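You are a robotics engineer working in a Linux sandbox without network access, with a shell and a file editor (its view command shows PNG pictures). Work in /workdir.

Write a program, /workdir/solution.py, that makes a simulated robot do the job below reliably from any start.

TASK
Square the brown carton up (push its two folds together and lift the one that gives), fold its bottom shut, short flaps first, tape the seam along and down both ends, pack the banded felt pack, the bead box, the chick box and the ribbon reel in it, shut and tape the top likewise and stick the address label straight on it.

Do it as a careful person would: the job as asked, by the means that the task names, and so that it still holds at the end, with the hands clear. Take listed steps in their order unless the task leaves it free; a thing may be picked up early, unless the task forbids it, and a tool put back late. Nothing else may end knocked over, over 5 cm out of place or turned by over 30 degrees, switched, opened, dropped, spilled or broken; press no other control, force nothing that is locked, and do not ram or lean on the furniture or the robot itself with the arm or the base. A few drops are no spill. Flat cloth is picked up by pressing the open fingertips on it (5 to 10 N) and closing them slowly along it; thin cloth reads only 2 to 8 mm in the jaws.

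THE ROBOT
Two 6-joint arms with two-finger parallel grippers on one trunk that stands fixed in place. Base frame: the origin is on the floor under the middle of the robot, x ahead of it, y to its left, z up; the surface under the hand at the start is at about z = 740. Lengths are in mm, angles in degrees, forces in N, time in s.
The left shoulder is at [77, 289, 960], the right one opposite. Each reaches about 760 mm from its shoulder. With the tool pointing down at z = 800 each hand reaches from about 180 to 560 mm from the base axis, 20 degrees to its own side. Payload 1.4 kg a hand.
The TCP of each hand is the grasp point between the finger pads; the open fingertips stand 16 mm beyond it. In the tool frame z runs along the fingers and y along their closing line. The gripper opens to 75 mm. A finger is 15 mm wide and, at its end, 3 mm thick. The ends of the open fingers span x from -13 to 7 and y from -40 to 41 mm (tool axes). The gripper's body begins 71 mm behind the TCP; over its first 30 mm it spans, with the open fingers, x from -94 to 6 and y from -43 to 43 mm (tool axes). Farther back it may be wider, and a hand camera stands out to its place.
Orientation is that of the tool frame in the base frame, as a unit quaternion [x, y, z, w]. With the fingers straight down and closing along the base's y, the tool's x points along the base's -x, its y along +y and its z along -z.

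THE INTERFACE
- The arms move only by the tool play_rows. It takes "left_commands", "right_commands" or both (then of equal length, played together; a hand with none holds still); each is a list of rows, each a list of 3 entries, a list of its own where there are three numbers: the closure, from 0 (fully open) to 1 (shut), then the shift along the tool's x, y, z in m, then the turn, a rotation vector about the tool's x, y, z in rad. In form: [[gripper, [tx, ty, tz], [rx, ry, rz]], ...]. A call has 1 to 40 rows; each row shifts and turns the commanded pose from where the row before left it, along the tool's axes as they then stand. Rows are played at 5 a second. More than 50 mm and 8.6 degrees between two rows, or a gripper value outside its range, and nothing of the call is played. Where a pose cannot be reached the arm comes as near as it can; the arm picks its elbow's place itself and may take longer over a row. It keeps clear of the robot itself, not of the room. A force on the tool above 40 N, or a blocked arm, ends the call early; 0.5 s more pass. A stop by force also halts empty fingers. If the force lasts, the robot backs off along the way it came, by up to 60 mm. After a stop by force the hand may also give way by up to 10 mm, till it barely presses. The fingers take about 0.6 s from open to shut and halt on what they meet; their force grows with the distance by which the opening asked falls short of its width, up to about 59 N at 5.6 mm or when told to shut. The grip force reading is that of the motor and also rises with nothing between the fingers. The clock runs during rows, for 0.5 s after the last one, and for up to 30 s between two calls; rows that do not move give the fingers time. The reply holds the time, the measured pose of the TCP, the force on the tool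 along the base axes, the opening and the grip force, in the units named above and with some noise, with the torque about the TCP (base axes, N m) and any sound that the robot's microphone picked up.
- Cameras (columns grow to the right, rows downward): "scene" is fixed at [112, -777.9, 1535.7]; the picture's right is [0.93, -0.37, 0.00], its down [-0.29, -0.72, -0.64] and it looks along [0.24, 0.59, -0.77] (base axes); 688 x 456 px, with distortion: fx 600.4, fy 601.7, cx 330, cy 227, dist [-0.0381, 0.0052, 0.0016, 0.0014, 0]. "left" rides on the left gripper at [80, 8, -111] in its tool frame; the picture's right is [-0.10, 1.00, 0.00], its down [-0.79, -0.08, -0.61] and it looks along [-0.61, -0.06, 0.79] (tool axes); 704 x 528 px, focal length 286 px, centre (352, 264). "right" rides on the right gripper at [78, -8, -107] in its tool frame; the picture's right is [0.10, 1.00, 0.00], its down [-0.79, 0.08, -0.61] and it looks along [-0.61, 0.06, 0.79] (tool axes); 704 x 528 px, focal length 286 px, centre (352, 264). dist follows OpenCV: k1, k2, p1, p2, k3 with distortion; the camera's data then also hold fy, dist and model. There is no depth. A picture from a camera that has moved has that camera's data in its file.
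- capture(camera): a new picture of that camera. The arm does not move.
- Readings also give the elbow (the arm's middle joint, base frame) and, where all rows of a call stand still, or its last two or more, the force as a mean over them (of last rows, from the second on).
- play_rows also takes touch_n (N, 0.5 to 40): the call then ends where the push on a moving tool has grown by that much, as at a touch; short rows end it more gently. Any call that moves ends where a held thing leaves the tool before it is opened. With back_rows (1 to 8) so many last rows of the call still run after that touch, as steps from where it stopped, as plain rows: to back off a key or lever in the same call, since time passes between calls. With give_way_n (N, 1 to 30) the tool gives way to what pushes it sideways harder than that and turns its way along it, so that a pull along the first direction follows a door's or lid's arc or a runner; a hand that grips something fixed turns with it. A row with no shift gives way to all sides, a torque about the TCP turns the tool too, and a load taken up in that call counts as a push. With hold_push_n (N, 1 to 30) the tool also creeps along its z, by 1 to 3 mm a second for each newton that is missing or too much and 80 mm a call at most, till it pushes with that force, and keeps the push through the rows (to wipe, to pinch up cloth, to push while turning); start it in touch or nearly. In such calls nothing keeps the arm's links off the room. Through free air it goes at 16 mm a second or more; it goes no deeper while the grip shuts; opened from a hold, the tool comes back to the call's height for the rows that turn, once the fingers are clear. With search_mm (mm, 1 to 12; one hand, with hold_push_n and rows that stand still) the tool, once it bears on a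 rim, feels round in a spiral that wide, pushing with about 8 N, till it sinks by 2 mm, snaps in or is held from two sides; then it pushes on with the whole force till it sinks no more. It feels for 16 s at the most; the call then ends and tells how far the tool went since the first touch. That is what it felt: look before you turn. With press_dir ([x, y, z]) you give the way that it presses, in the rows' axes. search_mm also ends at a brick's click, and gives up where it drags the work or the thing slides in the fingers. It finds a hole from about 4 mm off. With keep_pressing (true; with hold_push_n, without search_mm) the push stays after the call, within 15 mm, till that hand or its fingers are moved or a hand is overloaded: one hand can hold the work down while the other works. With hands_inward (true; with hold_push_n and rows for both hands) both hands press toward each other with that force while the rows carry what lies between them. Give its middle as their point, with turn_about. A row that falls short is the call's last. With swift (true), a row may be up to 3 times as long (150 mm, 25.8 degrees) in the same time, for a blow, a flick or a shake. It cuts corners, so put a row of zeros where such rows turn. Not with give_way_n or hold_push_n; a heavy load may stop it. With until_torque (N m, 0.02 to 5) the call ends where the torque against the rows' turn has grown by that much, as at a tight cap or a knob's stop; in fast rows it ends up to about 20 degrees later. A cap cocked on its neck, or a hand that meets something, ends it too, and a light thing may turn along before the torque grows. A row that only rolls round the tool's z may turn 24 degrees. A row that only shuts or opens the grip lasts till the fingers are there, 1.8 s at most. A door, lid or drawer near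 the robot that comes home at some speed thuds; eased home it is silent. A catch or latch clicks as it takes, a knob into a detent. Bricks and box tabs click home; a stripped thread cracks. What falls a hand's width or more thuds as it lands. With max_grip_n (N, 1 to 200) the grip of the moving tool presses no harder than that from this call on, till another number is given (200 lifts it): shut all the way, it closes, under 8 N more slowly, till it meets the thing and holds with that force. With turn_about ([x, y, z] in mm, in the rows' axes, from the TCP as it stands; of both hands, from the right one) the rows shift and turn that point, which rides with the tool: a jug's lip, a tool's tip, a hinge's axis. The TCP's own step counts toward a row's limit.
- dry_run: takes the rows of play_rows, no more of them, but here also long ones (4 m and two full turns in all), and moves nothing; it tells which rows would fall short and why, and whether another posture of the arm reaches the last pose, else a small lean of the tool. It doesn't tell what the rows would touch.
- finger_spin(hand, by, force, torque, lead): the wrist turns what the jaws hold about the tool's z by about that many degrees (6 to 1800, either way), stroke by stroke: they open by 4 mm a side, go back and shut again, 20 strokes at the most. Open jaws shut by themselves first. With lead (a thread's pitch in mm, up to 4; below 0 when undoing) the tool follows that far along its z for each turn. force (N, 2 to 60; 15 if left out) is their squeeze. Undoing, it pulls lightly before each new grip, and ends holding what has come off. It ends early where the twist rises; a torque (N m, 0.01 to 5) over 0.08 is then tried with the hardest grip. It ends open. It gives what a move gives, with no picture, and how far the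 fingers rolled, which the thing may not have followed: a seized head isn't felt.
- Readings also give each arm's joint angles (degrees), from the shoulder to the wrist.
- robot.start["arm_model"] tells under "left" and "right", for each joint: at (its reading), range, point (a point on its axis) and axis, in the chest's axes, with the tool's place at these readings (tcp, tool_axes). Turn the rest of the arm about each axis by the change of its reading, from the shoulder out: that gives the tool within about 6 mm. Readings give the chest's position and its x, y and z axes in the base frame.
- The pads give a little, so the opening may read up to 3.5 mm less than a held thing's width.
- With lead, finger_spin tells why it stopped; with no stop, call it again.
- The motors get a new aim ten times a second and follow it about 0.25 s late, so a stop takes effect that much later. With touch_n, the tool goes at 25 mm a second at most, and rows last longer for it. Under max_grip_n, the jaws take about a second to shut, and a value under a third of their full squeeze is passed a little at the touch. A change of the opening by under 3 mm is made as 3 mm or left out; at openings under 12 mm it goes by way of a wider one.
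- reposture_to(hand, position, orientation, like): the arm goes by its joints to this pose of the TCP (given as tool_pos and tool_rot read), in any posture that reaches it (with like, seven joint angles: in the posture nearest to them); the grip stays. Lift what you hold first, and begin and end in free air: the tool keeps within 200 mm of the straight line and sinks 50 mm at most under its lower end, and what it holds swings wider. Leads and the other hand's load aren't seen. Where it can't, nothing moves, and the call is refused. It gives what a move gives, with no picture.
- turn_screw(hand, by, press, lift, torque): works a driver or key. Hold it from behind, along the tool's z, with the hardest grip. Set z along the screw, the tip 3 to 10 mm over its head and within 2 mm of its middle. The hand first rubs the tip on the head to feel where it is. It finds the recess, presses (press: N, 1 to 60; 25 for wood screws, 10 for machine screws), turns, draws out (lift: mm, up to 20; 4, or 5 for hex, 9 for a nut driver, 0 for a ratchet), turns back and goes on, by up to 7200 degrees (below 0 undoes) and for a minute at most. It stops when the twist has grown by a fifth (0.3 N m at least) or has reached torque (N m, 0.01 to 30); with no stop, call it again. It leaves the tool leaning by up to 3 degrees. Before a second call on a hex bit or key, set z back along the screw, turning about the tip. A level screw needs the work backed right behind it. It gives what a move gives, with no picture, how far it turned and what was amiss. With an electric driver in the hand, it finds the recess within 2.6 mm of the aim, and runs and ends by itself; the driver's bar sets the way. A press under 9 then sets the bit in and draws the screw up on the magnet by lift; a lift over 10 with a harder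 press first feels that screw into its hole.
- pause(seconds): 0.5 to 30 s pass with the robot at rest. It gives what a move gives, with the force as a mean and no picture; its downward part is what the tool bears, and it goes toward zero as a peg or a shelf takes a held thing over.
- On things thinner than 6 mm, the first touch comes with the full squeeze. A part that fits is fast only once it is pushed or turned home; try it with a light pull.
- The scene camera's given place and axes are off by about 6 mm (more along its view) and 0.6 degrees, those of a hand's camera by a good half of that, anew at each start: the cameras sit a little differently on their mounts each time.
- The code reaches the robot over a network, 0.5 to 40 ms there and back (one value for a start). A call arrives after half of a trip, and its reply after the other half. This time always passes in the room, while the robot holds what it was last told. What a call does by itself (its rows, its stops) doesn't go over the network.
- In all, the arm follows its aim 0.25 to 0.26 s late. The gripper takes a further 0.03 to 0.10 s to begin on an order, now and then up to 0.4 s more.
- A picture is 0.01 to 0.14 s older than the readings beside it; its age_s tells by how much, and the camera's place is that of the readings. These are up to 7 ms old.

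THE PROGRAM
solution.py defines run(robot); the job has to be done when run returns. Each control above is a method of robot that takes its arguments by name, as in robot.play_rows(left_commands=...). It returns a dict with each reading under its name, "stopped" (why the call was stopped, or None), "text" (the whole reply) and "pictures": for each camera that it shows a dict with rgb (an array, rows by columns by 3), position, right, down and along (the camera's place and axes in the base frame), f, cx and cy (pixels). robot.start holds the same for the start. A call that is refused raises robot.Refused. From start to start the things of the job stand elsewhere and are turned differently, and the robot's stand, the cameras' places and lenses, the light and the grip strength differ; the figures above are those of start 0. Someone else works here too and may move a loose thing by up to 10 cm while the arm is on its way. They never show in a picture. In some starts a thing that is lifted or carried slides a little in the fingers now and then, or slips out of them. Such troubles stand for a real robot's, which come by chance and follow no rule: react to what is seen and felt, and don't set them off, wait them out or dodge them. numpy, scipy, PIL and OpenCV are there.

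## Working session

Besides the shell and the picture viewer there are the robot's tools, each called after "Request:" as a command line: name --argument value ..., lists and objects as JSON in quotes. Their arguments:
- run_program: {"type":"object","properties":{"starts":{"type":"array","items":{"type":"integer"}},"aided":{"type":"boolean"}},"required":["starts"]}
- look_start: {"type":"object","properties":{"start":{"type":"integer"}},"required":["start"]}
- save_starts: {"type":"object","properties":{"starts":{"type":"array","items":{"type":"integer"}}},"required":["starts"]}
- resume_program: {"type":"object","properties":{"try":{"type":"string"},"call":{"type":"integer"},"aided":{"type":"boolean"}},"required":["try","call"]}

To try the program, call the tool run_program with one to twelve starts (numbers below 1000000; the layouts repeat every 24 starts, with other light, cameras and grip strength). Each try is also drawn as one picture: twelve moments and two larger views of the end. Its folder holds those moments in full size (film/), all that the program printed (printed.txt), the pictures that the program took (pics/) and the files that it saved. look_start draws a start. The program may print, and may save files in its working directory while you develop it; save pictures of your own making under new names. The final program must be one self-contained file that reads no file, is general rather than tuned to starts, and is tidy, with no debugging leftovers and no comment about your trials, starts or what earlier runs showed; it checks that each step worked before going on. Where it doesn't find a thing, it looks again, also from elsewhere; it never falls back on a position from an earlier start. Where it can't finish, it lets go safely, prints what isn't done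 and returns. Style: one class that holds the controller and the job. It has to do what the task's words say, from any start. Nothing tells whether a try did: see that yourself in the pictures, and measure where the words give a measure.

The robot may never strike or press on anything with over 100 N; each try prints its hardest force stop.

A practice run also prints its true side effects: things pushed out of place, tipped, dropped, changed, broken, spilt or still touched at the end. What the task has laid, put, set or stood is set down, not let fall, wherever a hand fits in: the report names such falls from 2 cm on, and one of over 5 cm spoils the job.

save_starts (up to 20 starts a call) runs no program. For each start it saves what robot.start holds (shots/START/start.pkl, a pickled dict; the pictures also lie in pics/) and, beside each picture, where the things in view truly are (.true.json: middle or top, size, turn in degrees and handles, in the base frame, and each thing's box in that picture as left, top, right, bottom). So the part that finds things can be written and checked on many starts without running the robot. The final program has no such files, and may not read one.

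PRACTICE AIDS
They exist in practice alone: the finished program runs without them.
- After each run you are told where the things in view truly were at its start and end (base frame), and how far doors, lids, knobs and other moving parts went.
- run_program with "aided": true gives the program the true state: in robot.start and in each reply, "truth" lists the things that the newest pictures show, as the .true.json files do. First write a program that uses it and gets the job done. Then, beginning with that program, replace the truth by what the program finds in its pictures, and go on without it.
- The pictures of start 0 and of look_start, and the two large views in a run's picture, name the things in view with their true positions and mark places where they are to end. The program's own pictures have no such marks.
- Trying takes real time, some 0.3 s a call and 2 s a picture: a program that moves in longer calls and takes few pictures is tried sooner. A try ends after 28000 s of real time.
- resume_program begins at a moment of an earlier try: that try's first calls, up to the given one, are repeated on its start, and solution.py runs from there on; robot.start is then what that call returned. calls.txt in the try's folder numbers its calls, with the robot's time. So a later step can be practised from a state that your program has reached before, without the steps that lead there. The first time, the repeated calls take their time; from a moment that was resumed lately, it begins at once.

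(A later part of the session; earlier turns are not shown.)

View /workdir/v/s.png

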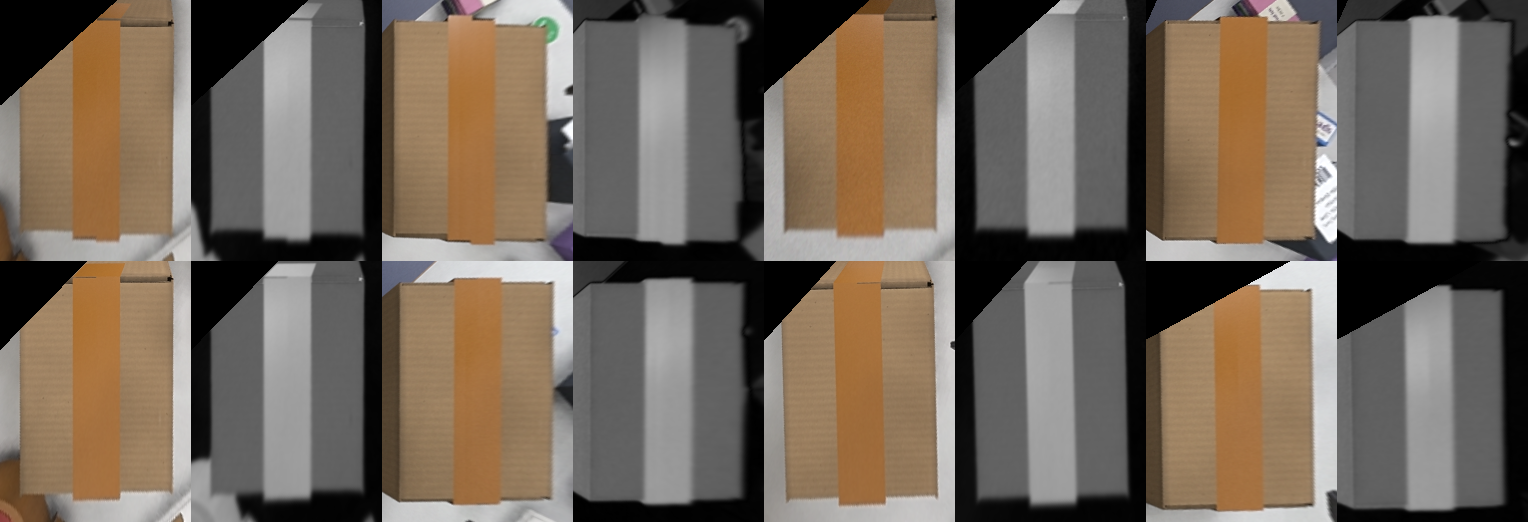

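```bash
cd /workdir && python3 - <<'EOF'
from ed import *
# ---- control
sub(30,'''        self.box = self.bends = self.inland = self.work = self.gun_home = None
''','''        self.box = self.bends = self.inland = self.work = self.gun_home = self.gun_in_hand = None
        self.last_seen, self.done, self.attempt = (None, None), [], 0
''','        self.gun_in_hand = None\n','',
'self.holding = {hand: False for hand in SIDE}','self.held = dict.fromkeys(SIDE)',
'''            if "left the tool" not in (reading["stopped"] or "") or any(self.holding[hand] for hand in ways):
                return False
            first += int(re.search(r"row (\\d+)", reading["stopped"]).group(1)) - 1
''','''            slip = re.search(r"row (\\d+) \\((\\w+) hand\\): the held thing left", reading["stopped"] or "")
            if not slip or self.held.get(slip.group(2)):
                if slip:
                    self.lose(slip.group(2))
                return False
            first += int(slip.group(1)) - 1
''',
'not in ways and not self.holding[hand]]','not in ways and not self.held[hand]]',
'''    def jaws(self, hand, opening, **manner):''','''    def hold(self, hand, name, grip=None, load=NO_LOAD):
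        """Note what a hand has taken; the grip is the thing's pose in the tool's frame, the load its balls."""
        self.held[hand], self.load[hand] = (name, grip), load
        self.forget(name)

    def lose(self, hand):
        """Note that a hand is empty again; till it has been seen, the thing counts as being where it was."""
        name, _ = self.held[hand] or (None, None)
        self.held[hand], self.load[hand] = None, NO_LOAD
        if name in self.places:
            self.note(name, self.places[name])

    def let_go(self, hand, opening):
        self.lose(hand)
        self.jaws(hand, opening, max_grip_n=200)

    def jaws(self, hand, opening, **manner):''',
'''    def park(self, *hands):''','''    def lift_off(self, hand, shift):
        position, axes = self.pose(hand)
        self.play({hand: self.solve(hand, position + np.array([10 * Z, shift]), axes) + self.sag[hand]}, mm=15)

    def draw_back(self, hand):
        """Ease an arm and take it out of what it was at: back along its fingers, then up."""
        position, axes = self.pose(hand)
        way = self.solve(hand, position + np.vstack([0 * Z, 25 * (Z - axes[:, 2]) + times(range(0, 200, 25), Z)]), axes)
        clear = self.clearance(hand, way, self.surroundings()) > 25
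        last = np.argmax(np.r_[clear[:-1] | (margin(way[1:]) < 2), True])
        self.play({hand: np.clip(way[:last + 1] + self.sag[hand], LOWEST + 0.3, HIGHEST - 0.3)}, mm=15)

    def park(self, *hands):''',
'''                self.locate(name)
            elif name == "carton":
                return ways
''','''                if "carton" in name:
                    raise Trouble("the carton isn't where it was")
                self.locate(name)
            elif name == "carton":
                return ways
''')
cut(70,'    def lift_off','    def tape_up','')
cut(80,'    def let_go','    def plan_set','')
# ---- seeing
sub(35,'if not self.holding[hand]:','if not self.held[hand]:',
'''arguments[4:8], arguments[8:], arguments[3])
        else:
            self.note(name, arguments)
''','''arguments[4:8], arguments[8:], arguments[3])
        else:
            self.note(name, arguments)
        if "carton" in name:
            self.last_seen = self.box, self.bends

    def recall(self, box, bends):
        """Take the carton to be as it was at some time, flat or opened, and tell by which name it goes then."""
        if box:
            self.expect(box, bends[1:5], bends[5:], bends[0])
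            return "carton"
        self.box = self.bends = None
        self.forget("carton")
        self.note("flat carton", self.places["flat carton"])
        return "flat carton"
''',
'''    def overview(self, target):
        """Views of a spot from afar, one from each hand that is free."""''','''    def overview(self, target, hands=SIDE, slant=1.0):
        """Views of a spot from afar, one from each hand that is free."""''',
'''        for hand in SIDE:
            if not self.held[hand]:
                wish = unit(0.5 * X - 0.8 * SIDE[hand] * Y - 1.4 * Z)''','''        for hand in hands:
            if not self.held[hand]:
                wish = unit(slant * (0.5 * X - 0.8 * SIDE[hand] * Y) - 1.4 * Z)''')
cut(35,'    def locate(self','    def survey','''    def spot(self, views, name):
        """Look for a thing in some views, near its place first; tells whether it shows."""
        model = self.model(name)
        score, arguments = self.best_fit(views, model, [0 * Z])
        if score < GOOD_MATCH + 0.1 * (name == "carton"):
            other = self.best_fit(views, model, SHIFTS) if name == "carton" else self.find(views, name)
            score, arguments = other if other[0] > score + 0.03 else (score, arguments)
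        if score < (GOOD_MATCH if "carton" in name else FAIR_MATCH):
            return False
        self.adopt(name, self.right_way_round(views, arguments) if name == "flat carton" else arguments)
        return True

    def locate(self, name):
        """Look for a thing from afar, at last from all round, and tell the views that show it.

        The carton may be as it is expected to be, or still as it was last seen.
        """
        target, states = self.corners(name).mean(0), [(self.box, self.bends)]
        if self.last_seen[1] is not self.bends:
            states.append(self.last_seen)
        for look in (lambda: self.overview(target), lambda: self.overview(target, slant=0.3), self.tour):
            with suppress(Trouble):
                views = look()
                if any(self.spot(views, self.recall(*state)) for state in states) if "carton" in name else self.spot(views, name):
                    return views
                self.recall(*states[0]) if "carton" in name else None
        raise Trouble(f"the {name} can't be found as it should be")

    def on_top(self, views):
        """Maps, one for each view, of how strong the colour of the carton's top is, in steps of 2 mm from its middle."""
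        centre, axes = self.box
        grid = np.stack(np.meshgrid(np.arange(-104, 105, 2), np.arange(-74, 75, 2), HALF_HEIGHT + CARD / 2, indexing="ij"), -1)[:, :, 0]
        return np.array([view.sample(view.saturation, view.pixels(centre + grid @ axes.T, self.error[view.hand])) for view in views])

    def tour(self, scatter=0.0):
        """Views of the whole table from both hands."""
        views = []
        for hand in ("right", "left"):
            self.park(OTHER[hand])
            for q in SURVEY[hand] + scatter * self.random.normal(size=np.shape(SURVEY[hand])):
                if margin(q) > 1 and self.clearance(hand, q, self.surroundings()) > 5:
                    with suppress(Trouble):
                        self.travel({hand: q}, {hand: self.opening[hand] if self.held[hand] else STROKE})
                        views.append(self.view(hand))
        return views

''')
sub(35,'''                self.recall(*states[0]) if "carton" in name else None
''','''                if "carton" in name:
                    self.recall(*states[0])
''')
# ---- making room
sub(38,'''    def choose_work(self):
        """The place at which both hands can shut the carton and at which it has the most room."""
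''','''    def choose_work(self, best):
        """The place near the best one for both hands at which the carton has the most room while it is shut."""
''','np.linalg.norm((work - WORK) / vec(15, 30))','np.linalg.norm((work - best) / vec(12, 30))',
'sum(self.gap([name], zones) < 0 for name in GOODS))','sum(self.gap([name], zones) < 0 for name in GOODS if name in self.blocks))',
'min(WORK + np.column_stack(combinations((-10, 0, 10), range(-45, 31, 15))), key=dislike)','min(best + np.column_stack(combinations((-10, 0, 10), range(-45, 31, 15))), key=dislike)',
'''            if self.gap([name], zones) < 8:
                self.move_thing(name, self.free_places(name, zones, STORE))
''','''            self.achieve(f"move the {name} out of the way", lambda: self.move_thing(name, self.free_places(name, zones, STORE)),
                         lambda: self.gap([name], zones) >= 8)
''')
cut(38,'    def plan_drag',None,'''    def plan_drag(self, poses, arms):
        """Ways on which both hands press on a face, far apart, and draw it along; a function gives its middle and axes."""
        steps = ((0, 50, 0), (0, 4, 0), (0, 0, 7), (0.33, 0, 7), (0.67, 0, 7), (1, 0, 7), (1, 4, 0), (1, 50, 0))
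        tools, blocks, choices = ATTITUDES[ATTITUDES[:, 2, 2] < -cos(30)], self.surroundings("carton", "table"), []
        for arm in arms:
            arm = arm * np.sign((poses(0.33)[1] @ arm)[1])
            with suppress(Trouble):
                choices.append(self.plan_both("draw the carton", {hand: dict(point=TIP, opening=0, touching=True, knots=[
                    press_knot(poses(share)[0] + poses(share)[1] @ (height * Z + SIDE[hand] * arm), Z, force, blocks, tools)
                    for share, height, force in steps]) for hand in SIDE}))
                choices[-1]["left"]["cost"] += (200 - np.linalg.norm(arm)) / 4
        return min(choices, key=lambda ways: sum(way["cost"] for way in ways.values()), default={"left": None})

    def draw_flat(self, goal):
        def place(share):
            start = self.places["flat carton"]
            return between(start, goal, share * 45 / max(abs(goal[2] - start[2]), 45))

        def face(share):
            origin, axes = on_table(place(share))
            return origin + axes @ vec(HALF_WIDTH, 0, 7), axes

        self.follow(self.approach("flat carton", lambda: self.plan_drag(face, DRAG_ARMS)), range(1, 8))
        self.note("flat carton", place(1))
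        self.locate("flat carton")

    def make_room(self):
        """Move the goods that are in the way, and draw the flat carton to where the hands can square it."""
        self.choose_work(WORK)
        for _ in range(6):
            goal = self.squaring_place()
            self.tidy(self.work_zones(self.work) + self.flat_zones(goal))
            if goal is self.places["flat carton"]:
                return
            self.draw_flat(goal)
        raise Trouble("the flat carton doesn't come to where it has room")
''')
sub(40,'''        flat = self.open_up()
''','''        self.make_room()
        flat = self.open_up()
''')
# ---- turning
sub(50,'''        self.holding[hand] = True
        self.follow(ways, range(3, last), mm=12, deg=4)
        self.holding[hand] = False
        self.jaws(hand, 30)
        self.follow(ways, [last], mm=12)
        self.expect(upright(goal[0], goal[1] @ twist.T), OPEN, self.bends[1:5])
''','''        self.hold(hand, "flap")
        self.expect(upright(goal[0], goal[1] @ twist.T), OPEN, self.bends[1:5])
        self.follow(ways, range(3, last), mm=12, deg=4)
        self.let_go(hand, 30)
        self.follow(ways, [last], mm=12)
''','''        if not 0.8 < self.jaws(hand, 0) < 8:
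            raise Trouble("the fingers missed the flap")
        self.hold(hand, "flap")
''','''        self.take_flap(hand)
''','''    def stand_up(self''','''    def take_flap(self, hand):
        self.hold(hand, "flap")
        if not 0.8 < self.jaws(hand, 0) < 8:
            raise Trouble("the fingers missed the flap")

    def stand_up(self''')
cut(50,'    def lay_down',None,'''    def lay_down(self):
        """Both hands give the standing carton a quarter turn on to its right end."""
        self.bring(self.work, WORK_AZIMUTH + 2)
        start = self.box[0], self.box[1] @ turn(Z, -90)
        for azimuth in (80, 70, 90, 60):
            goal = lying(start[0][:2] + 40 * X[:2], azimuth, CROSSWISE)
            with suppress(Trouble):
                ways = self.plan_lay(start, goal)
                break
        else:
            raise Trouble("the hands find no way to turn the carton")
        self.approach("carton", lambda: ways)
        self.expect((goal[0], goal[1] @ turn(Z, 90)), SHUT, OPEN)
        self.follow(ways, range(1, len(ways["left"]["q"])), mm=8, deg=3.5)
        self.locate("carton")

    # ------------------------------------------------------------------ sliding the standing carton

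    def plan_shift(self, hand, poses):
        """A way on which one hand takes the carton by a flap that stands up, and slides it; a function gives its poses."""
        folds = dict(zip(FLAPS, self.bends[1:5]))
        slant, side = combinations(range(-60, 61, 6), (1, -1))
        knots = []
        for share, back in [(0, 65), (0, 0), (0.33, 0), (0.67, 0), (1, 0), (1, 65)]:
            box, places, tools = poses(share), [], []
            for name in (name for name in FLAPS if folds[name] < 65):
                point, normal = on_flap(box, name, folds[name], FLAP - 14, off=0)
                fingers = times(cos(slant), unit(crease(box, name)[0] - point)) + times(sin(slant), np.cross(Z, crease(box, name)[1]))
                places.append(point - back * fingers)
                tools.append(frame(fingers, times(side, np.cross(normal, fingers))))
            knots.append(dict(place=np.vstack(places), axes=np.vstack(tools), dislike=np.tile(np.abs(slant) / 40, len(tools)),
                              blocks=self.surroundings("carton") + open_carton(box, folds)))
        return self.plan(hand, knots, 0 * Z, 40, PARKED, rigid=True)

    def shift(self, place, azimuth):
        """Slide the carton toward a place: by a flap if one stands up, else with both hands on its top."""
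        centre, axes = self.box
        swing = (azimuth - arctan(axes[1, 0], axes[0, 0]) + 90) % 180 - 90

        def poses(share, height=0.0):
            return centre + share * vec(*place - centre[:2], 0) + height * Z, turn(Z, share * swing) @ axes

        if min(self.bends[1:5]) < 65:
            ways = self.approach("carton", lambda: self.best_hand(lambda hand: self.plan_shift(hand, poses)))
            hand, = ways
            self.settle(hand, ways[hand]["q"][1])
            self.take_flap(hand)
            self.follow(ways, [2, 3, 4], mm=10)
            self.let_go(hand, 40)
            self.follow(ways, [5], mm=15)
        else:
            self.follow(self.approach("carton", lambda: self.plan_drag(
                lambda share: poses(share, HALF_HEIGHT + CARD / 2), TOP_ARMS)), range(1, 8))
        self.expect(poses(1), self.bends[1:5], self.bends[5:], self.bends[0])
        self.locate("carton")

    def bring(self, place, azimuth):
        """Bring the carton to a place unless it is near enough; after trouble it has to be nearer."""
        for _ in range(2):
            centre, axes = self.box
            swing = (azimuth - arctan(axes[1, 0], axes[0, 0]) + 90) % 180 - 90
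            if max(np.linalg.norm(place - centre[:2]) / 24, abs(swing) / 9) > (0.45 if self.attempt else 1):
                self.shift(place, swing)
''')
sub(50,'''    def shift(self, place, azimuth):
        """Slide the carton toward a place: by a flap if one stands up, else with both hands on its top."""
        centre, axes = self.box
        swing = (azimuth - arctan(axes[1, 0], axes[0, 0]) + 90) % 180 - 90
''','''    def shift(self, place, swing):
        """Slide the carton to a place and turn it: by a flap if one stands up, else with both hands on its top."""
        centre, axes = self.box
''')
cut(80,'    def plan_shift','    def handovers','')
sub(20,'''SLIDE, FLAT_PLACE, WORK, WORK_AZIMUTH, PACKING = 65.0, vec(400, -130, -90), vec(420, -105), 140.0, vec(410, -265, 170)
''','''
# Where the arms work best: on the flat carton, on its bottom, on its top, and as they pack it.
FLAT_PLACE, SLIDE = vec(400, -130, -90), 65.0
WORK, TOP_WORK, WORK_AZIMUTH, PACKING = vec(425, -100), vec(445, -100), 141.0, vec(410, -265, 170)
TOP_ARMS = [vec(x, y, 0) for x, y in ((90, 0), (85, 50), (85, -50))]
''')
# ---- folding
sub(60,'''        self.expect(self.box, upper, self.bends[5:], self.bends[0])
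        self.locate("carton")
''','''        self.expect(self.box, upper, self.bends[5:], self.bends[0])
        return self.locate("carton")
''','''        """Bring both hands to the start of ways whose knots a function gives for each of them."""
''','''        """Bring both hands to the start of ways whose knots a function gives for each of them."""
        self.bring(self.work, WORK_AZIMUTH)
''','''        self.call("pause", seconds=22)
''','''        short = max(self.pose(hand, point=TIP)[0][2] - self.pose(hand, way["q"][5], TIP)[0][2] for hand, way in ways.items())
        self.call("pause", seconds=22)
''','''        self.see_flaps((90, 90, 0, 0))
''','''        if short > 15:
            raise Trouble("a short flap didn't go down")
        self.see_flaps((90, 90, 0, 0))
''')
# ---- the gun
sub(70,'''        self.forget("gun")

''','''
''','''        self.grasp_gun(TURNING_GRIP)
        start, goal''','''        self.grasp_gun(TURNING_GRIP)
        self.forget("gun")
        start, goal''',
'''        self.holding["right"] = True
        self.load["right"] = np.column_stack([self.gun_in_hand[0] + GUN_BALLS[:, :3] @ held.T, GUN_BALLS[:, 3]])
''','''        self.hold("right", "gun", load=np.column_stack([self.gun_in_hand[0] + GUN_BALLS[:, :3] @ held.T, GUN_BALLS[:, 3]]))
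''','for along, across in ((0, 10), (25, 10), (0, 35), (25, 35)):','for along, across in ((0, 10), (25, 10), (0, 35), (25, 35), (-20, 35), (0, 55)):')
open('src/70_tape.py','a').write('''
    def seal(self):
        """Tape the seam, lay the gun down and see whether the tape covers the seam all along."""
        self.bring(self.work, WORK_AZIMUTH)
        self.take_gun()
        self.tape()
        self.lay_gun()
        colours = self.on_top(self.see_flaps((90, 90, 80, 80)))
        taped = (np.abs(colours - np.nanmedian(colours)) > 0.08).any(0)
        if min(self.bends[3:5]) < 72 or taped[:, 33:42].mean() < 0.85:
            raise Trouble("the tape doesn't hold the seam")
''')
# ---- the goods
sub(80,'''        self.holding[hand], self.load[hand] = True, np.column_stack([point + balls[:, :3] @ held.T, balls[:, 3]])
        self.forget(name)
        self.follow({hand: way}, [1, 0], mm=20)
        return point, held
''','''        self.hold(hand, name, (point, held), np.column_stack([point + balls[:, :3] @ held.T, balls[:, 3]]))
        self.follow({hand: way}, [1, 0], mm=20)
''','"""Take a thing and tell its centre and axes in the tool\'s frame."""','"""Take a thing and lift it."""',
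'''        grip = self.pick(hand, name, MOST_LEAN)
        for place''','''        self.pick(hand, name, MOST_LEAN)
        self.set_down(hand, places)

    def set_down(self, hand, places):
        name, grip = self.held[hand]
        for place''','''    def stow(self, name, grip):
''','''    def stow(self):
        name, grip = self.held["right"]
''','''        self.let_go("right", 2 * GOODS[name][1] + 7)
''','''        self.let_go("right", 2 * GOODS[name][1] + 7)
        self.forget(name)
''')
cut(80,'    def pack(self',None,'''    def shows_inside(self, name, view):
        """Whether a thing's colour shows inside the open carton."""
        pixels = np.argwhere(view.mask(name))[:, ::-1]
        origin, axes = view.camera(self.error[view.hand])
        rays = view.rays(pixels) @ axes.T
        rim = origin + times((self.box[0][2] + HALF_HEIGHT - origin[2]) / rays[:, 2], rays)
        return (np.abs((rim - self.box[0]) @ self.box[1]) < OUTSIDE + 5 * Z).all(1).sum() > 120

    def look_inside(self, name):
        self.park("left")
        return self.shows_inside(name, *self.overview(self.box[0] + 20 * Z, ["right"], 0))

    def pack(self, name):
        if self.attempt and self.look_inside(name):
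            return self.forget(name)
        self.bring(PACKING[:2], PACKING[2])
        for _ in range(3):
            if not self.plan_pick("right", name, self.places[name], 0):
                self.move_thing(name, chain(self.handovers(name), self.free_places(name, [], WORK)))
        self.pick("right", name, 0)
        self.stow()
        if not (self.shows_inside(name, self.view("right")) or self.look_inside(name)):
            self.note(name, self.places[name])
            raise Trouble(f"the {name} doesn't show in the carton")
''')
# ---- the label
sub(85,'''        self.holding["left"], self.load["left"] = True, LABEL_BALLS
        self.follow(ways, [3, 4])
        return grips[ways["left"]["index"]][None]
''','''        self.hold("left", "label", grips[ways["left"]["index"]][None], LABEL_BALLS)
        self.follow(ways, [3, 4])
''',', and draws it off; tells its grip."""',', and draws it off."""','def stick_label(self, grip):','def stick_label(self):',
'''        pitch = vec(30, 38)
''','''        (_, grip), pitch = self.held["left"], vec(30, 38)
''','slopes = [2.5 + share * (pitch + DROOP - 2.5) for','slopes = [7 + share * (pitch + DROOP - 7) for',
'''        self.track(ways, range(2, 6), gain=0.5, most=3, mm=5)
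        self.load["left"] = NO_LOAD
        way = self.dab((50, 38, 26, 14, 2), 22, lift=False)
''','''        self.follow(ways, range(2, 6), mm=5)
        self.lose("left")
        way = self.dab((50, 38, 26, 14), 22, lift=False)
''','self.dab((-10, -22, -34, -44, -52), 22)','self.dab((2, -10, -22, -34, -44, -52), 22)')
cut(85,'    def label(self',None,'''    def see_label(self):
        """The label's middle and turn on the carton's top, or None if it doesn't show there."""
        white = np.nanmax(np.nan_to_num(self.on_top(self.locate("carton")), nan=0.19), 0) < 0.2
        contours = cv2.findContours(np.uint8(white), cv2.RETR_EXTERNAL, cv2.CHAIN_APPROX_NONE)[0]
        contour = max(contours, key=cv2.contourArea, default=None)
        if contour is None or cv2.contourArea(contour) < LABEL[0] * LABEL[1] / 2:
            return None
        (across, along), _, angle = cv2.minAreaRect(contour)
        return vec(2 * along - 104, 2 * across - 74, (angle + 45) % 90 - 45)

    def label(self):
        if self.held["left"] or not self.attempt or self.see_label() is None:
            if not self.held["left"]:
                self.take_label()
            self.stick_label()
        else:
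            self.dab(np.linspace(51, -51, 9), 40)
        place = self.see_label()
        if place is None:
            raise Trouble("the label doesn't show on the carton")
        if abs(place[2]) > 8:
            print(f"The label sits {abs(place[2]):.0f} degrees askew.")
''')
open('src/90_job.py','w').write('''
    # ------------------------------------------------------------------ the job

    def look_round(self):
        """Find all things; what stands behind them is kept clear of as a whole."""
        self.blocks.update(things=(vec(500, 0, TABLE + 40), np.eye(3), vec(450, 900, 45)),
                           back=(vec(800, -250, 885), np.eye(3), vec(190, 330, 145)))
        missing = [name for name, score in self.survey(self.tour(5 * self.attempt)).items() if score < FAIR_MATCH]
        if missing:
            self.forget(*TURNS, "carton")
            self.places = {}
            raise Trouble(f"the {missing[0]} can't be found")
        self.forget("things")
        self.blocks["back"] = vec(self.places["feeder"][0] + 300, -100, 885), np.eye(3), vec(200, 500, 145)

    def put_down(self, hand):
        """Set down what a hand holds."""
        name, _ = self.held[hand]
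        if name == "gun":
            self.lay_gun()
        elif name in GOODS:
            self.set_down(hand, self.free_places(name, [], self.places[name]))

    def recover(self):
        """After trouble: let go of the carton, draw the hands back, put down what they hold and look at the carton."""
        for hand in SIDE:
            if self.held[hand] and self.held[hand][0] == "flap":
                self.let_go(hand, 40)
            self.draw_back(hand)
        for hand in SIDE:
            if self.held[hand]:
                with suppress(Trouble):
                    self.put_down(hand)
        if self.places:
            self.locate("carton" if self.box else "flat carton")

    def achieve(self, what, step, reached=None):
        """Do a step till it has reached its end; without a test for that, till it goes through."""
        for attempt in range(ATTEMPTS):
            if reached and reached():
                return
            self.attempt = attempt
            try:
                step()
                if not reached:
                    return
            except Trouble as trouble:
                print(f"Trouble while trying to {what}: {trouble}.")
                self.recover()
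        if not (reached and reached()):
            raise Trouble(f"{ATTEMPTS} attempts to {what} have failed")

    def ready_gun(self):
        self.gun_home = self.slide_gun(self.handy_place)

    def stands(self):
        return abs(self.box[1][2, 2]) > 0.7

    def steps(self):
        """The job: for each step its words, its action and, unless it checks itself, a test for its end."""

        def shut(end):
            return [(f"fold the {end}'s short flaps", self.fold_short, lambda: min(self.bends[1:3]) > 22),
                    (f"crease the {end}'s short flaps", self.crease_short, None),
                    (f"fold the {end}'s long flaps", self.fold_long, lambda: min(self.bends[3:5]) > 30),
                    (f"tape the {end}", self.seal, None)]

        return [("find the things", self.look_round, None),
                ("turn the tape gun to the hand", self.ready_gun, None),
                ("square the carton up", self.square, lambda: self.box is not None),
                ("stand it bottom up", lambda: self.stand_up(
                    standing(self.work, WORK_AZIMUTH, HALF_HEIGHT + FLAP + 3), (FLAP, FLAP), OUTSIDE), self.stands),
                *shut("bottom"),
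                ("lay the carton down", self.lay_down, lambda: not self.stands()),
                ("stand it top up", lambda: self.stand_up(
                    standing(PACKING[:2], PACKING[2] - 90, HALF_HEIGHT + 5), (FLAP, 2), CROSSWISE), self.stands),
                *[(f"pack the {name}", lambda name=name: self.pack(name), None) for name in STOWAGE],
                ("choose a place for the packed carton", lambda: self.choose_work(TOP_WORK), None),
                *shut("top"),
                ("put the tape gun back", lambda: self.slide_gun(lambda: self.gun_home), None),
                ("stick the label on", self.label, None),
                ("take the hands away", lambda: self.park(*SIDE), None)]

    def work_through(self):
        """Do the job; where it can't be finished, let go safely and tell what is left."""
        steps = self.steps()
        try:
            while steps:
                self.achieve(*steps[0])
                steps.pop(0)
            print("The carton is packed, taped and labelled.")
        except (Trouble, self.robot.Refused) as trouble:
            print(f"Giving up: {trouble}. Not done: {'; '.join(step[0] for step in steps)}.")
            for last_step in (self.recover, lambda: self.park(*SIDE)):
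                with suppress(Trouble, self.robot.Refused):
                    last_step()


def run(robot):
    Packer(robot).work_through()
''')
sub(30,'self.last_seen, self.done, self.attempt = (None, None), [], 0','self.last_seen, self.attempt = (None, None), 0')
sub(10,'NO_LOAD = np.zeros((0, 4))','NO_LOAD = np.zeros((0, 4))\nATTEMPTS = 5')
# ---- dev
sub('dev.py','''    def stow(s,name,grip):
        super().stow(name,grip)
        if not isinstance(s.robot,Mock): s.view('right'); s.show(); s.goods()
''','''    def shows_inside(s,name,view):
        if isinstance(s.robot,Mock): return True
        r=super().shows_inside(name,view); s.say('inside',name,r); s.goods(); return r
    def on_top(s,views):
        if isinstance(s.robot,Mock): m=np.full((2,105,75),.38); m[:,:,26:49]=.6; m[:,24:80,5:43]=.05; return m
        return super().on_top(views)
    def see_label(s):
        r=super().see_label(); s.say('label seen',r if r is None else f1(r)); t=s.T.get('address label')
        if t and not isinstance(s.robot,Mock): c,B=upright(*s.true_box()); s.say('label true',f0(B.T@(A(*t['centre'])-c)),'yaw %.0f'%(t['yaw']-arctan(B[1,0],B[0,0])),t['foot_top_z'],'address label' in s.fresh)
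        return r
''','''s.overview(s.corners(name).mean(0)); return
        super().locate(name)
        if name=='carton' and s.T: s.show(); s.say('   skew %.0f'%s.true_skew())
''','''s.overview(s.corners(name).mean(0)); return
        try: return super().locate(name)
        finally:
            if name=='carton' and s.T: s.show(); print('          skew %.0f'%s.true_skew()) if abs(s.true_skew())>3 else 0
''','''        t=time.process_time(); f(); g.dirty=True; g.save(); g.say('== step',i,f.__name__,'cpu %.0f'%(time.process_time()-t))''',
'''        t=time.process_time(); g.achieve(*f); g.dirty=True; g.save(); g.say('== step',i,f[0],'cpu %.0f'%(time.process_time()-t))''',
'''            s.reading=robot.start
''','''            s.reading=robot.start
            if 'holding' in s.__dict__: s.last_seen=s.box,s.bends; del s.holding
''')
EOF
grep -n "holding" src/*.py; cp drv_all.py solution.py; cat /tmp/m1.py
```

```text
import sys; sys.path.insert(0,'/workdir')
from x3 import *
import dev
for k in map(int,sys.argv[1:]):
    g=Blind(k); L=[]; g.say=lambda *a:L.append(a); acts=[]
    def wrap(n,info):
        f=getattr(g,n)
        def w(*a): 
            r=f(*a); acts.append(info(*a)); return r
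        setattr(g,n,w)
    wrap('move_thing',lambda n,p:n.split()[0]+f0(g.places[n])); wrap('note',lambda n,p:'flat'+f0(p) if n=='flat carton' else '')
    t=time.time()
    try: go(g); r='OK'
    except Exception as e: r='FAIL after step %s: %s %s'%(L[-1][1] if L else None,e,[f.name for f in traceback.extract_tb(e.__traceback__)][2:7])
    print(k,r,'W',g.work,' '.join(a for a in acts if a),'t %.0f cpu %.0f'%(g.reading['t'],time.time()-t))
```

```bash
cd /workdir && ls && wc -l src/*.py && cat fk.sh && cat drv_all.py && cat /tmp/m1.py && cat dev.py
```

```text
__pycache__
c0.txt
c1.txt
cal1.py
cal2.py
cal3.py
cal4.py
core.py
dev.py
drv_all.py
ed.py
exp.py
fake.py
fk.sh
fr.py
geo.py
kin.py
last.sh
lay.py
lg.sh
lib.py
maps.py
ortho.py
per.py
pics
runs
s_tape.py
sh.py
shots
solution.py
src
st
start0
sv.py
tile.py
v
vw.py
x.py
x2.py
x3.py
x4.py
   187 src/10_geometry.py
   122 src/20_carton.py
    38 src/25_gun.py
    32 src/27_goods.py
   222 src/28_sight.py
   369 src/30_control.py
   256 src/35_look.py
   106 src/38_room.py
    63 src/40_square.py
   135 src/50_turn.py
    65 src/60_fold.py
   203 src/70_tape.py
   122 src/80_pack.py
    93 src/85_label.py
   100 src/90_job.py
  2113 total
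#!/bin/bash
cd /tmp && python3 -c "
import runpy; runpy.run_path('/workdir/solution.py')['run'](None)" 2>&1 | tail -n ${1:-25}
import sys; sys.path.insert(0,'/workdir')
from x3 import *
@guarded
def run(robot):
    g=Dev(robot,None,at=1) if robot else Blind(1); go(g)
import sys; sys.path.insert(0,'/workdir')
from x3 import *
import dev
for k in map(int,sys.argv[1:]):
    g=Blind(k); L=[]; g.say=lambda *a:L.append(a); acts=[]
    def wrap(n,info):
        f=getattr(g,n)
        def w(*a): 
            r=f(*a); acts.append(info(*a)); return r
        setattr(g,n,w)
    wrap('move_thing',lambda n,p:n.split()[0]+f0(g.places[n])); wrap('note',lambda n,p:'flat'+f0(p) if n=='flat carton' else '')
    t=time.time()
    try: go(g); r='OK'
    except Exception as e: r='FAIL after step %s: %s %s'%(L[-1][1] if L else None,e,[f.name for f in traceback.extract_tb(e.__traceback__)][2:7])
    print(k,r,'W',g.work,' '.join(a for a in acts if a),'t %.0f cpu %.0f'%(g.reading['t'],time.time()-t))
"dev layer: truth, logging, resume"
import sys,os,glob,pickle,builtins,time,traceback
exec(compile(''.join(open(f).read() for f in sorted(glob.glob('/workdir/src/*.py'))),'/workdir/core.py','exec'))
open('/workdir/core.py','w').write(''.join(open(f).read() for f in sorted(glob.glob('/workdir/src/*.py'))))
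A=vec
INRUN='/runs/' in os.getcwd(); _log=open('log.txt','w') if INRUN else sys.stdout
def print(*a,**k): builtins.print(*a,**k,file=_log,flush=True)
def f0(v): return '['+' '.join('%.0f'%x for x in np.ravel(v))+']'
def f1(v): return '['+' '.join('%.1f'%x for x in np.ravel(v))+']'
def f2(v): return '['+' '.join('%.2f'%x for x in np.ravel(v))+']'
CAL0={'left':(A(-0.52,0.84,-0.10,0.68,0.69,1.11),A(-2.13,-2.05,5.12),A(-0.30,-0.34,6.84,0.12,-0.18,-0.04)),'right':(A(0.65,0.14,0.44,-0.97,2.31,0.85),A(3.71,2.62,-2.31),A(11.12,1.28,-12.51,-0.02,-0.42,-0.07))}
CAL1={'left':(A(-1.39,0.88,0,-1.26,-0.17,-0.90),A(-13.17,-8.39,0.87),A(-3.61,-3.27,-2.15,-0.24,0.17,0.02)),'right':(A(-0.08,-0.75,0.52,-5.53,0.48,0.76),A(-21.67,1.47,-0.17),A(-4.33,0.26,6.04,-0.08,-0.05,0.06))}
def load_state(run,call,start='*'):
    return pickle.load(open(glob.glob('/workdir/runs/%03d_start%s/state/%d.pk'%(run,start,call))[0],'rb'))
class Any:
    def __init__(s,v): s.v=v
    def __repr__(s): return "any"
    __array_ufunc__=None
    __lt__=__gt__=__le__=__ge__=lambda a,b:True
    __sub__=__add__=lambda a,b:a
class Mock:
    "kinematic stand-in for the robot"
    class Refused(Exception): pass
    def __init__(s,start): s.start=start; s.r=dict(start); s.P=None
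    def play_rows(s,**kw):
        r={k:v for k,v in s.r.items() if 'reach' not in k}; r['stopped']=None; r['heard']=None
        for h in SIDE:
            for i,(g,t,w) in enumerate(kw.get(h+'_commands',[])):
                assert np.linalg.norm(t)<=.05 and np.linalg.norm(w)<=.1501,(t,w)
                p,R=s.P[h]; p=p+R@A(*t)*1000; R=R@Rotation.from_rotvec(w).as_matrix(); q=inverse(h,p,R)
                if (q<LOWEST-A(0,0,17,0,0,0)).any() or (q>HIGHEST).any(): r[h+' hand out of reach']=(i,f0(p),f0(q)); break
                s.P[h]=(p,R); r[h+'_joint angles']=list(np.insert(q,2,0)); r[h+'_grip_width']=75*(1-g); r[h+'_tool_pos']=p; r[h+'_tool_rot']=Rotation.from_matrix(R).as_quat()
        r['t']+=.5+.2*max(len(kw.get(h+'_commands',[])) for h in SIDE); s.r=r; return r
    def pause(s,seconds): return s.r
    def capture(s,camera): return dict(s.r,pictures={camera:pickle.load(open('/workdir/shots/1/start.pkl','rb'))['pictures'][camera]})
class Dev(Packer):
    def __init__(s,robot,cal=None,at=None):
        "at=(run,call): resume"
        if robot is None:
            if isinstance(at,tuple): st=load_state(*at); robot=Mock(st['reading'])
            else:
                import json; r=pickle.load(open('/workdir/shots/%d/start.pkl'%(at if at is not None else 1),'rb')); r['truth']=[t for j in glob.glob('/workdir/shots/%d/pics/*.true.json'%(at if at is not None else 1)) for t in json.load(open(j))['things']]; robot=Mock(r)
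        super().__init__(robot); s.T={}; s.calls=0; s.mem={}; s.verbose=True
        if isinstance(at,tuple):
            try: s.__dict__.update(load_state(*at))
            except IndexError:
                print('no state'); s.calls=at[1]
                for h in SIDE: s.opening[h]=s.reading[h+'_grip_width']
            s.reading=robot.start
            if 'holding' in s.__dict__: s.last_seen=s.box,s.bends; del s.holding
        for h,c in (cal or {}).items(): s.error[h]=s.calibration[h]=np.concatenate(c) if len(c)==3 else c
        if isinstance(robot,Mock): robot.P={h:forward(h,s.aim[h])[:2] for h in SIDE}
        s.heed(); s.dirty=False
    def heed(s):
        t=s.reading.get('truth') or []; s.T.update({x['name']:x for x in t}); s.fresh={x['name'] for x in t}
    def save(s):
        if INRUN and s.dirty:
            os.makedirs('state',exist_ok=True); d={k:v for k,v in s.__dict__.items() if k not in('robot','verbose','watch') and not callable(v)}; d['reading']={k:v for k,v in s.reading.items() if k!='pictures'}
            if 'after' in d: d['aim']={**d['aim'],**d.pop('after')}
            pickle.dump(d,open('state/%d.pk'%s.calls,'wb')); s.dirty=False
    def call(s,name,**kw):
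        r=super().call(name,**kw); s.calls+=1; s.heed(); s.dirty=True
        extra={k:v for k,v in r.items() if not k.startswith(('left_','right_','chest','left joints','right joints','stopped')) and k not in('t','taken','text','truth','pictures','arm_model') and v}
        if extra.get('heard')=='rip': extra.pop('heard')
        if r.get('stopped') or extra: print('  !!',s.calls,(r.get('stopped') or '')[:200],extra)
        if name!='play_rows': s.save()
        return r
    def play(s,*a,**k):
        ok=super().play(*a,**k); s.save(); return ok
    def jaws(s,*a,**k):
        w=super().jaws(*a,**k); s.save(); return Any(w) if isinstance(s.robot,Mock) else w
    watch=False
    def follow(s,W,knots,*a,**k):
        knots=list(knots)
        for ks in([[n] for n in knots] if s.watch==2 else [knots]):
            super().follow(W,ks,*a,**k)
            if s.watch: print('k%d'%ks[-1],*[f0(s.pose(h,None,TIP)[0]-s.pose(h,W[h]['q'][ks[-1]],TIP)[0])+f0(s.push(h,TIP)) for h in SIDE if h in W],end=' '); s.show()
    def say(s,*a): print('%3d %5.1f'%(s.calls,s.reading['t']),*a)
    def snap(s,cam,name=None):
        pic=s.call('capture',camera=cam)['pictures'][cam]; s.save()
        if name and INRUN: cv2.imwrite(name+'.png',pic['rgb'][...,::-1]); pickle.dump(dict(pic=pic,q={h:s.angles(h) for h in SIDE},truth=s.reading.get('truth')),open(name+'.pkl','wb'))
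        return pic
    def flaps(s):
        return ' '.join('%s:%.0f'%(''.join(w[0] for w in n.split()[2:]),t['now']) for n,t in sorted(s.T.items()) if n in s.fresh and 'now' in t and abs(t['now'])>0.6 and 'back wall' not in n and 'left wall' not in n)
    def true_box(s):
        T=s.T; th=[T[k]['now'] for k in('brown carton left wall','brown carton right wall') if k in s.fresh]; th=th[0] if th else 90
        ct,st=cos(th),sin(th); M=[];W=[]
        wall={'front':A(-75*ct,75*st+1.75,0),'back':A(75*ct,-75*st-1.75,0),'left':A(-110-1.75*st,-1.75*ct,0),'right':A(110+1.75*st,1.75*ct,0)}
        for k,p in wall.items():
            nm='brown carton' if k=='front' else 'brown carton %s wall'%k
            if nm in s.fresh: M.append(p); W.append(T[nm]['centre'])
            for end,sg in(('top',1),('bottom',-1)):
                nm='brown carton %s %s flap'%(k,end)
                if nm in s.fresh: M.append(p+Z*sg*(48 if k in('front','back') else 44.9)); W.append(T[nm]['pivot'])
        if len(M)<3: return np.zeros(3),np.eye(3)
        M,W=np.array(M),np.array(W,float); R=Rotation.align_vectors(W-W.mean(0),M-M.mean(0))[0].as_matrix()
        return W.mean(0)-R@M.mean(0),R
    def true_skew(s):
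        c,B=s.true_box(); U=upright(c,B)[1]; th=[s.T[k]['now'] for k in('brown carton left wall','brown carton right wall') if k in s.fresh]; th=th[0] if th else 90
        d=U.T@B@A(-cos(th),sin(th),0); return arctan(d[0]*np.sign(d[1]),abs(d[1]))
    def show(s,name=None,cam='scene'):
        if name is not None: s.snap(cam,name)
        c,B=s.true_box(); s.say('BOX',f0(c),'az%.0f'%(arctan(B[1,0],B[0,0])%180),'' if abs(B[2,2])>.9995 else 'x'+f2(B[:,0])+'z'+f2(B[:,2]),s.flaps()); return c,B
    def true_flat(s):
        t=s.T['brown carton']; return A(*t['centre'][:2],740),turn(Z,t['yaw'])
    def true_gun(s):
        t=s.T['red tape gun']; G=turn(Z,t['yaw']); return A(*t['centre'])+G@A(141.5,-49.5,0),G
    def roll(s,lane,along,height,tilt,*a,**k):
        if isinstance(s.robot,Mock): lane['force']=0*Z; lane['shift']=0*Z
        miss=0*Z
        try: miss=super().roll(lane,along,height,tilt,*a,**k)
        except Trouble as e:
            if not(isinstance(s.robot,Mock) and 'ran off' in str(e)): raise
        if s.watch:
            c,B=upright(*s.true_box()); B=B*A(-1,-1,1); p,R=s.pose('right',None,s.gun_in_hand[0]); G=R@s.gun_in_hand[1]; Gb=B.T@G
            slip=f0(G.T@(A(*s.T['red tape gun']['centre'])-p)-A(-141.5,49.5,0)) if 'red tape gun' in s.fresh else '?'
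            s.say('%4d %3d %3d'%(along,height,tilt),'at',f0(B.T@(p-c)),'tau%.0f'%arctan(Gb[0,0],-Gb[2,0]),'F',f1(lane['force']),'sh',f0(lane['shift']),'slip',slip,'box',f0(B.T@(c-lane['box'][0])),'%.0f'%(arctan(B[1,0],B[0,0])),s.flaps(),'gap%.0f'%s.arms_gap('left',s.angles('left'),s.angles('right')))
        if isinstance(s.robot,Mock): lane['heard'].append('snap' if along>120 and tilt>-41 else 'rip'); miss=0*Z
        return miss
    def view(s,hand):
        v=super().view(hand); s.save()
        if INRUN: pickle.dump(dict(pic=s.reading['pictures'][hand],hand=hand,q=s.angles(hand),truth=s.reading.get('truth')),open('v%03d.pkl'%s.calls,'wb')) if s.keep else 0
        return v
    keep=True
    def survey(s,V):
        s.verbose=False; r=super().survey(V); s.verbose=True
        s.say('survey',' '.join('%s %.2f %s;'%(n.split()[0],r[n],f0(p)) for n,p in s.places.items()))
        k=int(os.getcwd().split('start')[1])%24
        if min(r.values())>.5 and not truth_places(k): pickle.dump((s.calibration,dict(s.places),s.inland),open('/workdir/st/lay%d.pk'%k,'wb'))
        return r
    def shows_inside(s,name,view):
        if isinstance(s.robot,Mock): return True
        r=super().shows_inside(name,view); s.say('inside',name,r); s.goods(); return r
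    def on_top(s,views):
        if isinstance(s.robot,Mock): m=np.full((2,105,75),.38); m[:,:,26:49]=.6; m[:,24:80,5:43]=.05; return m
        return super().on_top(views)
    def see_label(s):
        r=super().see_label(); s.say('label seen',r if r is None else f1(r)); t=s.T.get('address label')
        if t and not isinstance(s.robot,Mock): c,B=upright(*s.true_box()); s.say('label true',f0(B.T@(A(*t['centre'])-c)),'yaw %.0f'%(t['yaw']-arctan(B[1,0],B[0,0])),t['foot_top_z'],'address label' in s.fresh)
        return r
    def best_fit(s,views,model,shifts,*a):
        r=super().best_fit(views,model,shifts,*a)
        if s.verbose: s.say('   fit',model['colour'],len(views),'x%d'%len(shifts),'%.2f'%r[0],f0(r[1]),'d',f0((r[1]-model['guess'])[:3]))
        return r
    def glance(s,name,hands): return True if isinstance(s.robot,Mock) else super().glance(name,hands)
    def locate(s,name):
        if isinstance(s.robot,Mock): s.overview(s.corners(name).mean(0)); return
        try: return super().locate(name)
        finally:
            if name=='carton' and s.T: s.show(); print('          skew %.0f'%s.true_skew()) if abs(s.true_skew())>3 else 0
    def goods(s):
        c,B=upright(*s.true_box())
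        s.say(*['%s %s %.0f%s;'%(n.split()[-2],f0(B.T@(A(*t['centre'])-c)+Z*(c[2]-740)),t['yaw']-arctan(B[1,0],B[0,0]),'' if n in s.fresh else '(old)') for n,t in s.T.items() if n.replace('banded ','') in GOODS])
    def true_things(s):
        for n,t in s.T.items():
            if 'size' in t and 'centre' in t and 'carton' not in n and 'label' not in n and 'gun' not in n: s.blocks[n.replace('banded ','')]=(A(*t['centre']),turn(Z,t['yaw']),A(*t['size'])/2)
        if 'address label' in s.T:
            t=s.T['address label']; R=turn(Z,t['yaw']); s.blocks['feeder']=(A(*t['centre'][:2],778)+R@A(0,15,0),R,A(60,72,40))
def guarded(f):
    def run(robot):
        try: f(robot)
        except Exception as e: print('FAIL',repr(e),[(f.name,f.lineno) for f in traceback.extract_tb(e.__traceback__)][3:])
    return run

def truth_places(k):
    "places of a layout from the survey fits or the true files"
    import json
    f=glob.glob('/workdir/st/lay%d.pk'%k)
    if f: return pickle.load(open(f[0],'rb'))
    f=glob.glob('/workdir/runs/08[34]_start%d/fit.pk'%k)
    if f: E,R,_,inl=pickle.load(open(f[0],'rb')); return E,R,inl
class Blind(Dev):
    "mock with known places"
    def __init__(s,k): super().__init__(None,None,at=k%24); s.k=k; s.verbose=False
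    def survey(s,V):
        E,R,s.inland=truth_places(s.k); s.calibration=dict(E); s.error=dict(E)
        for n,p in R.items(): s.note(n,p)
        return {}
def go(g,first=0,last=99):
    for i,f in list(enumerate(g.steps()))[first:last]:
        t=time.process_time(); g.achieve(*f); g.dirty=True; g.save(); g.say('== step',i,f[0],'cpu %.0f'%(time.process_time()-t))
```

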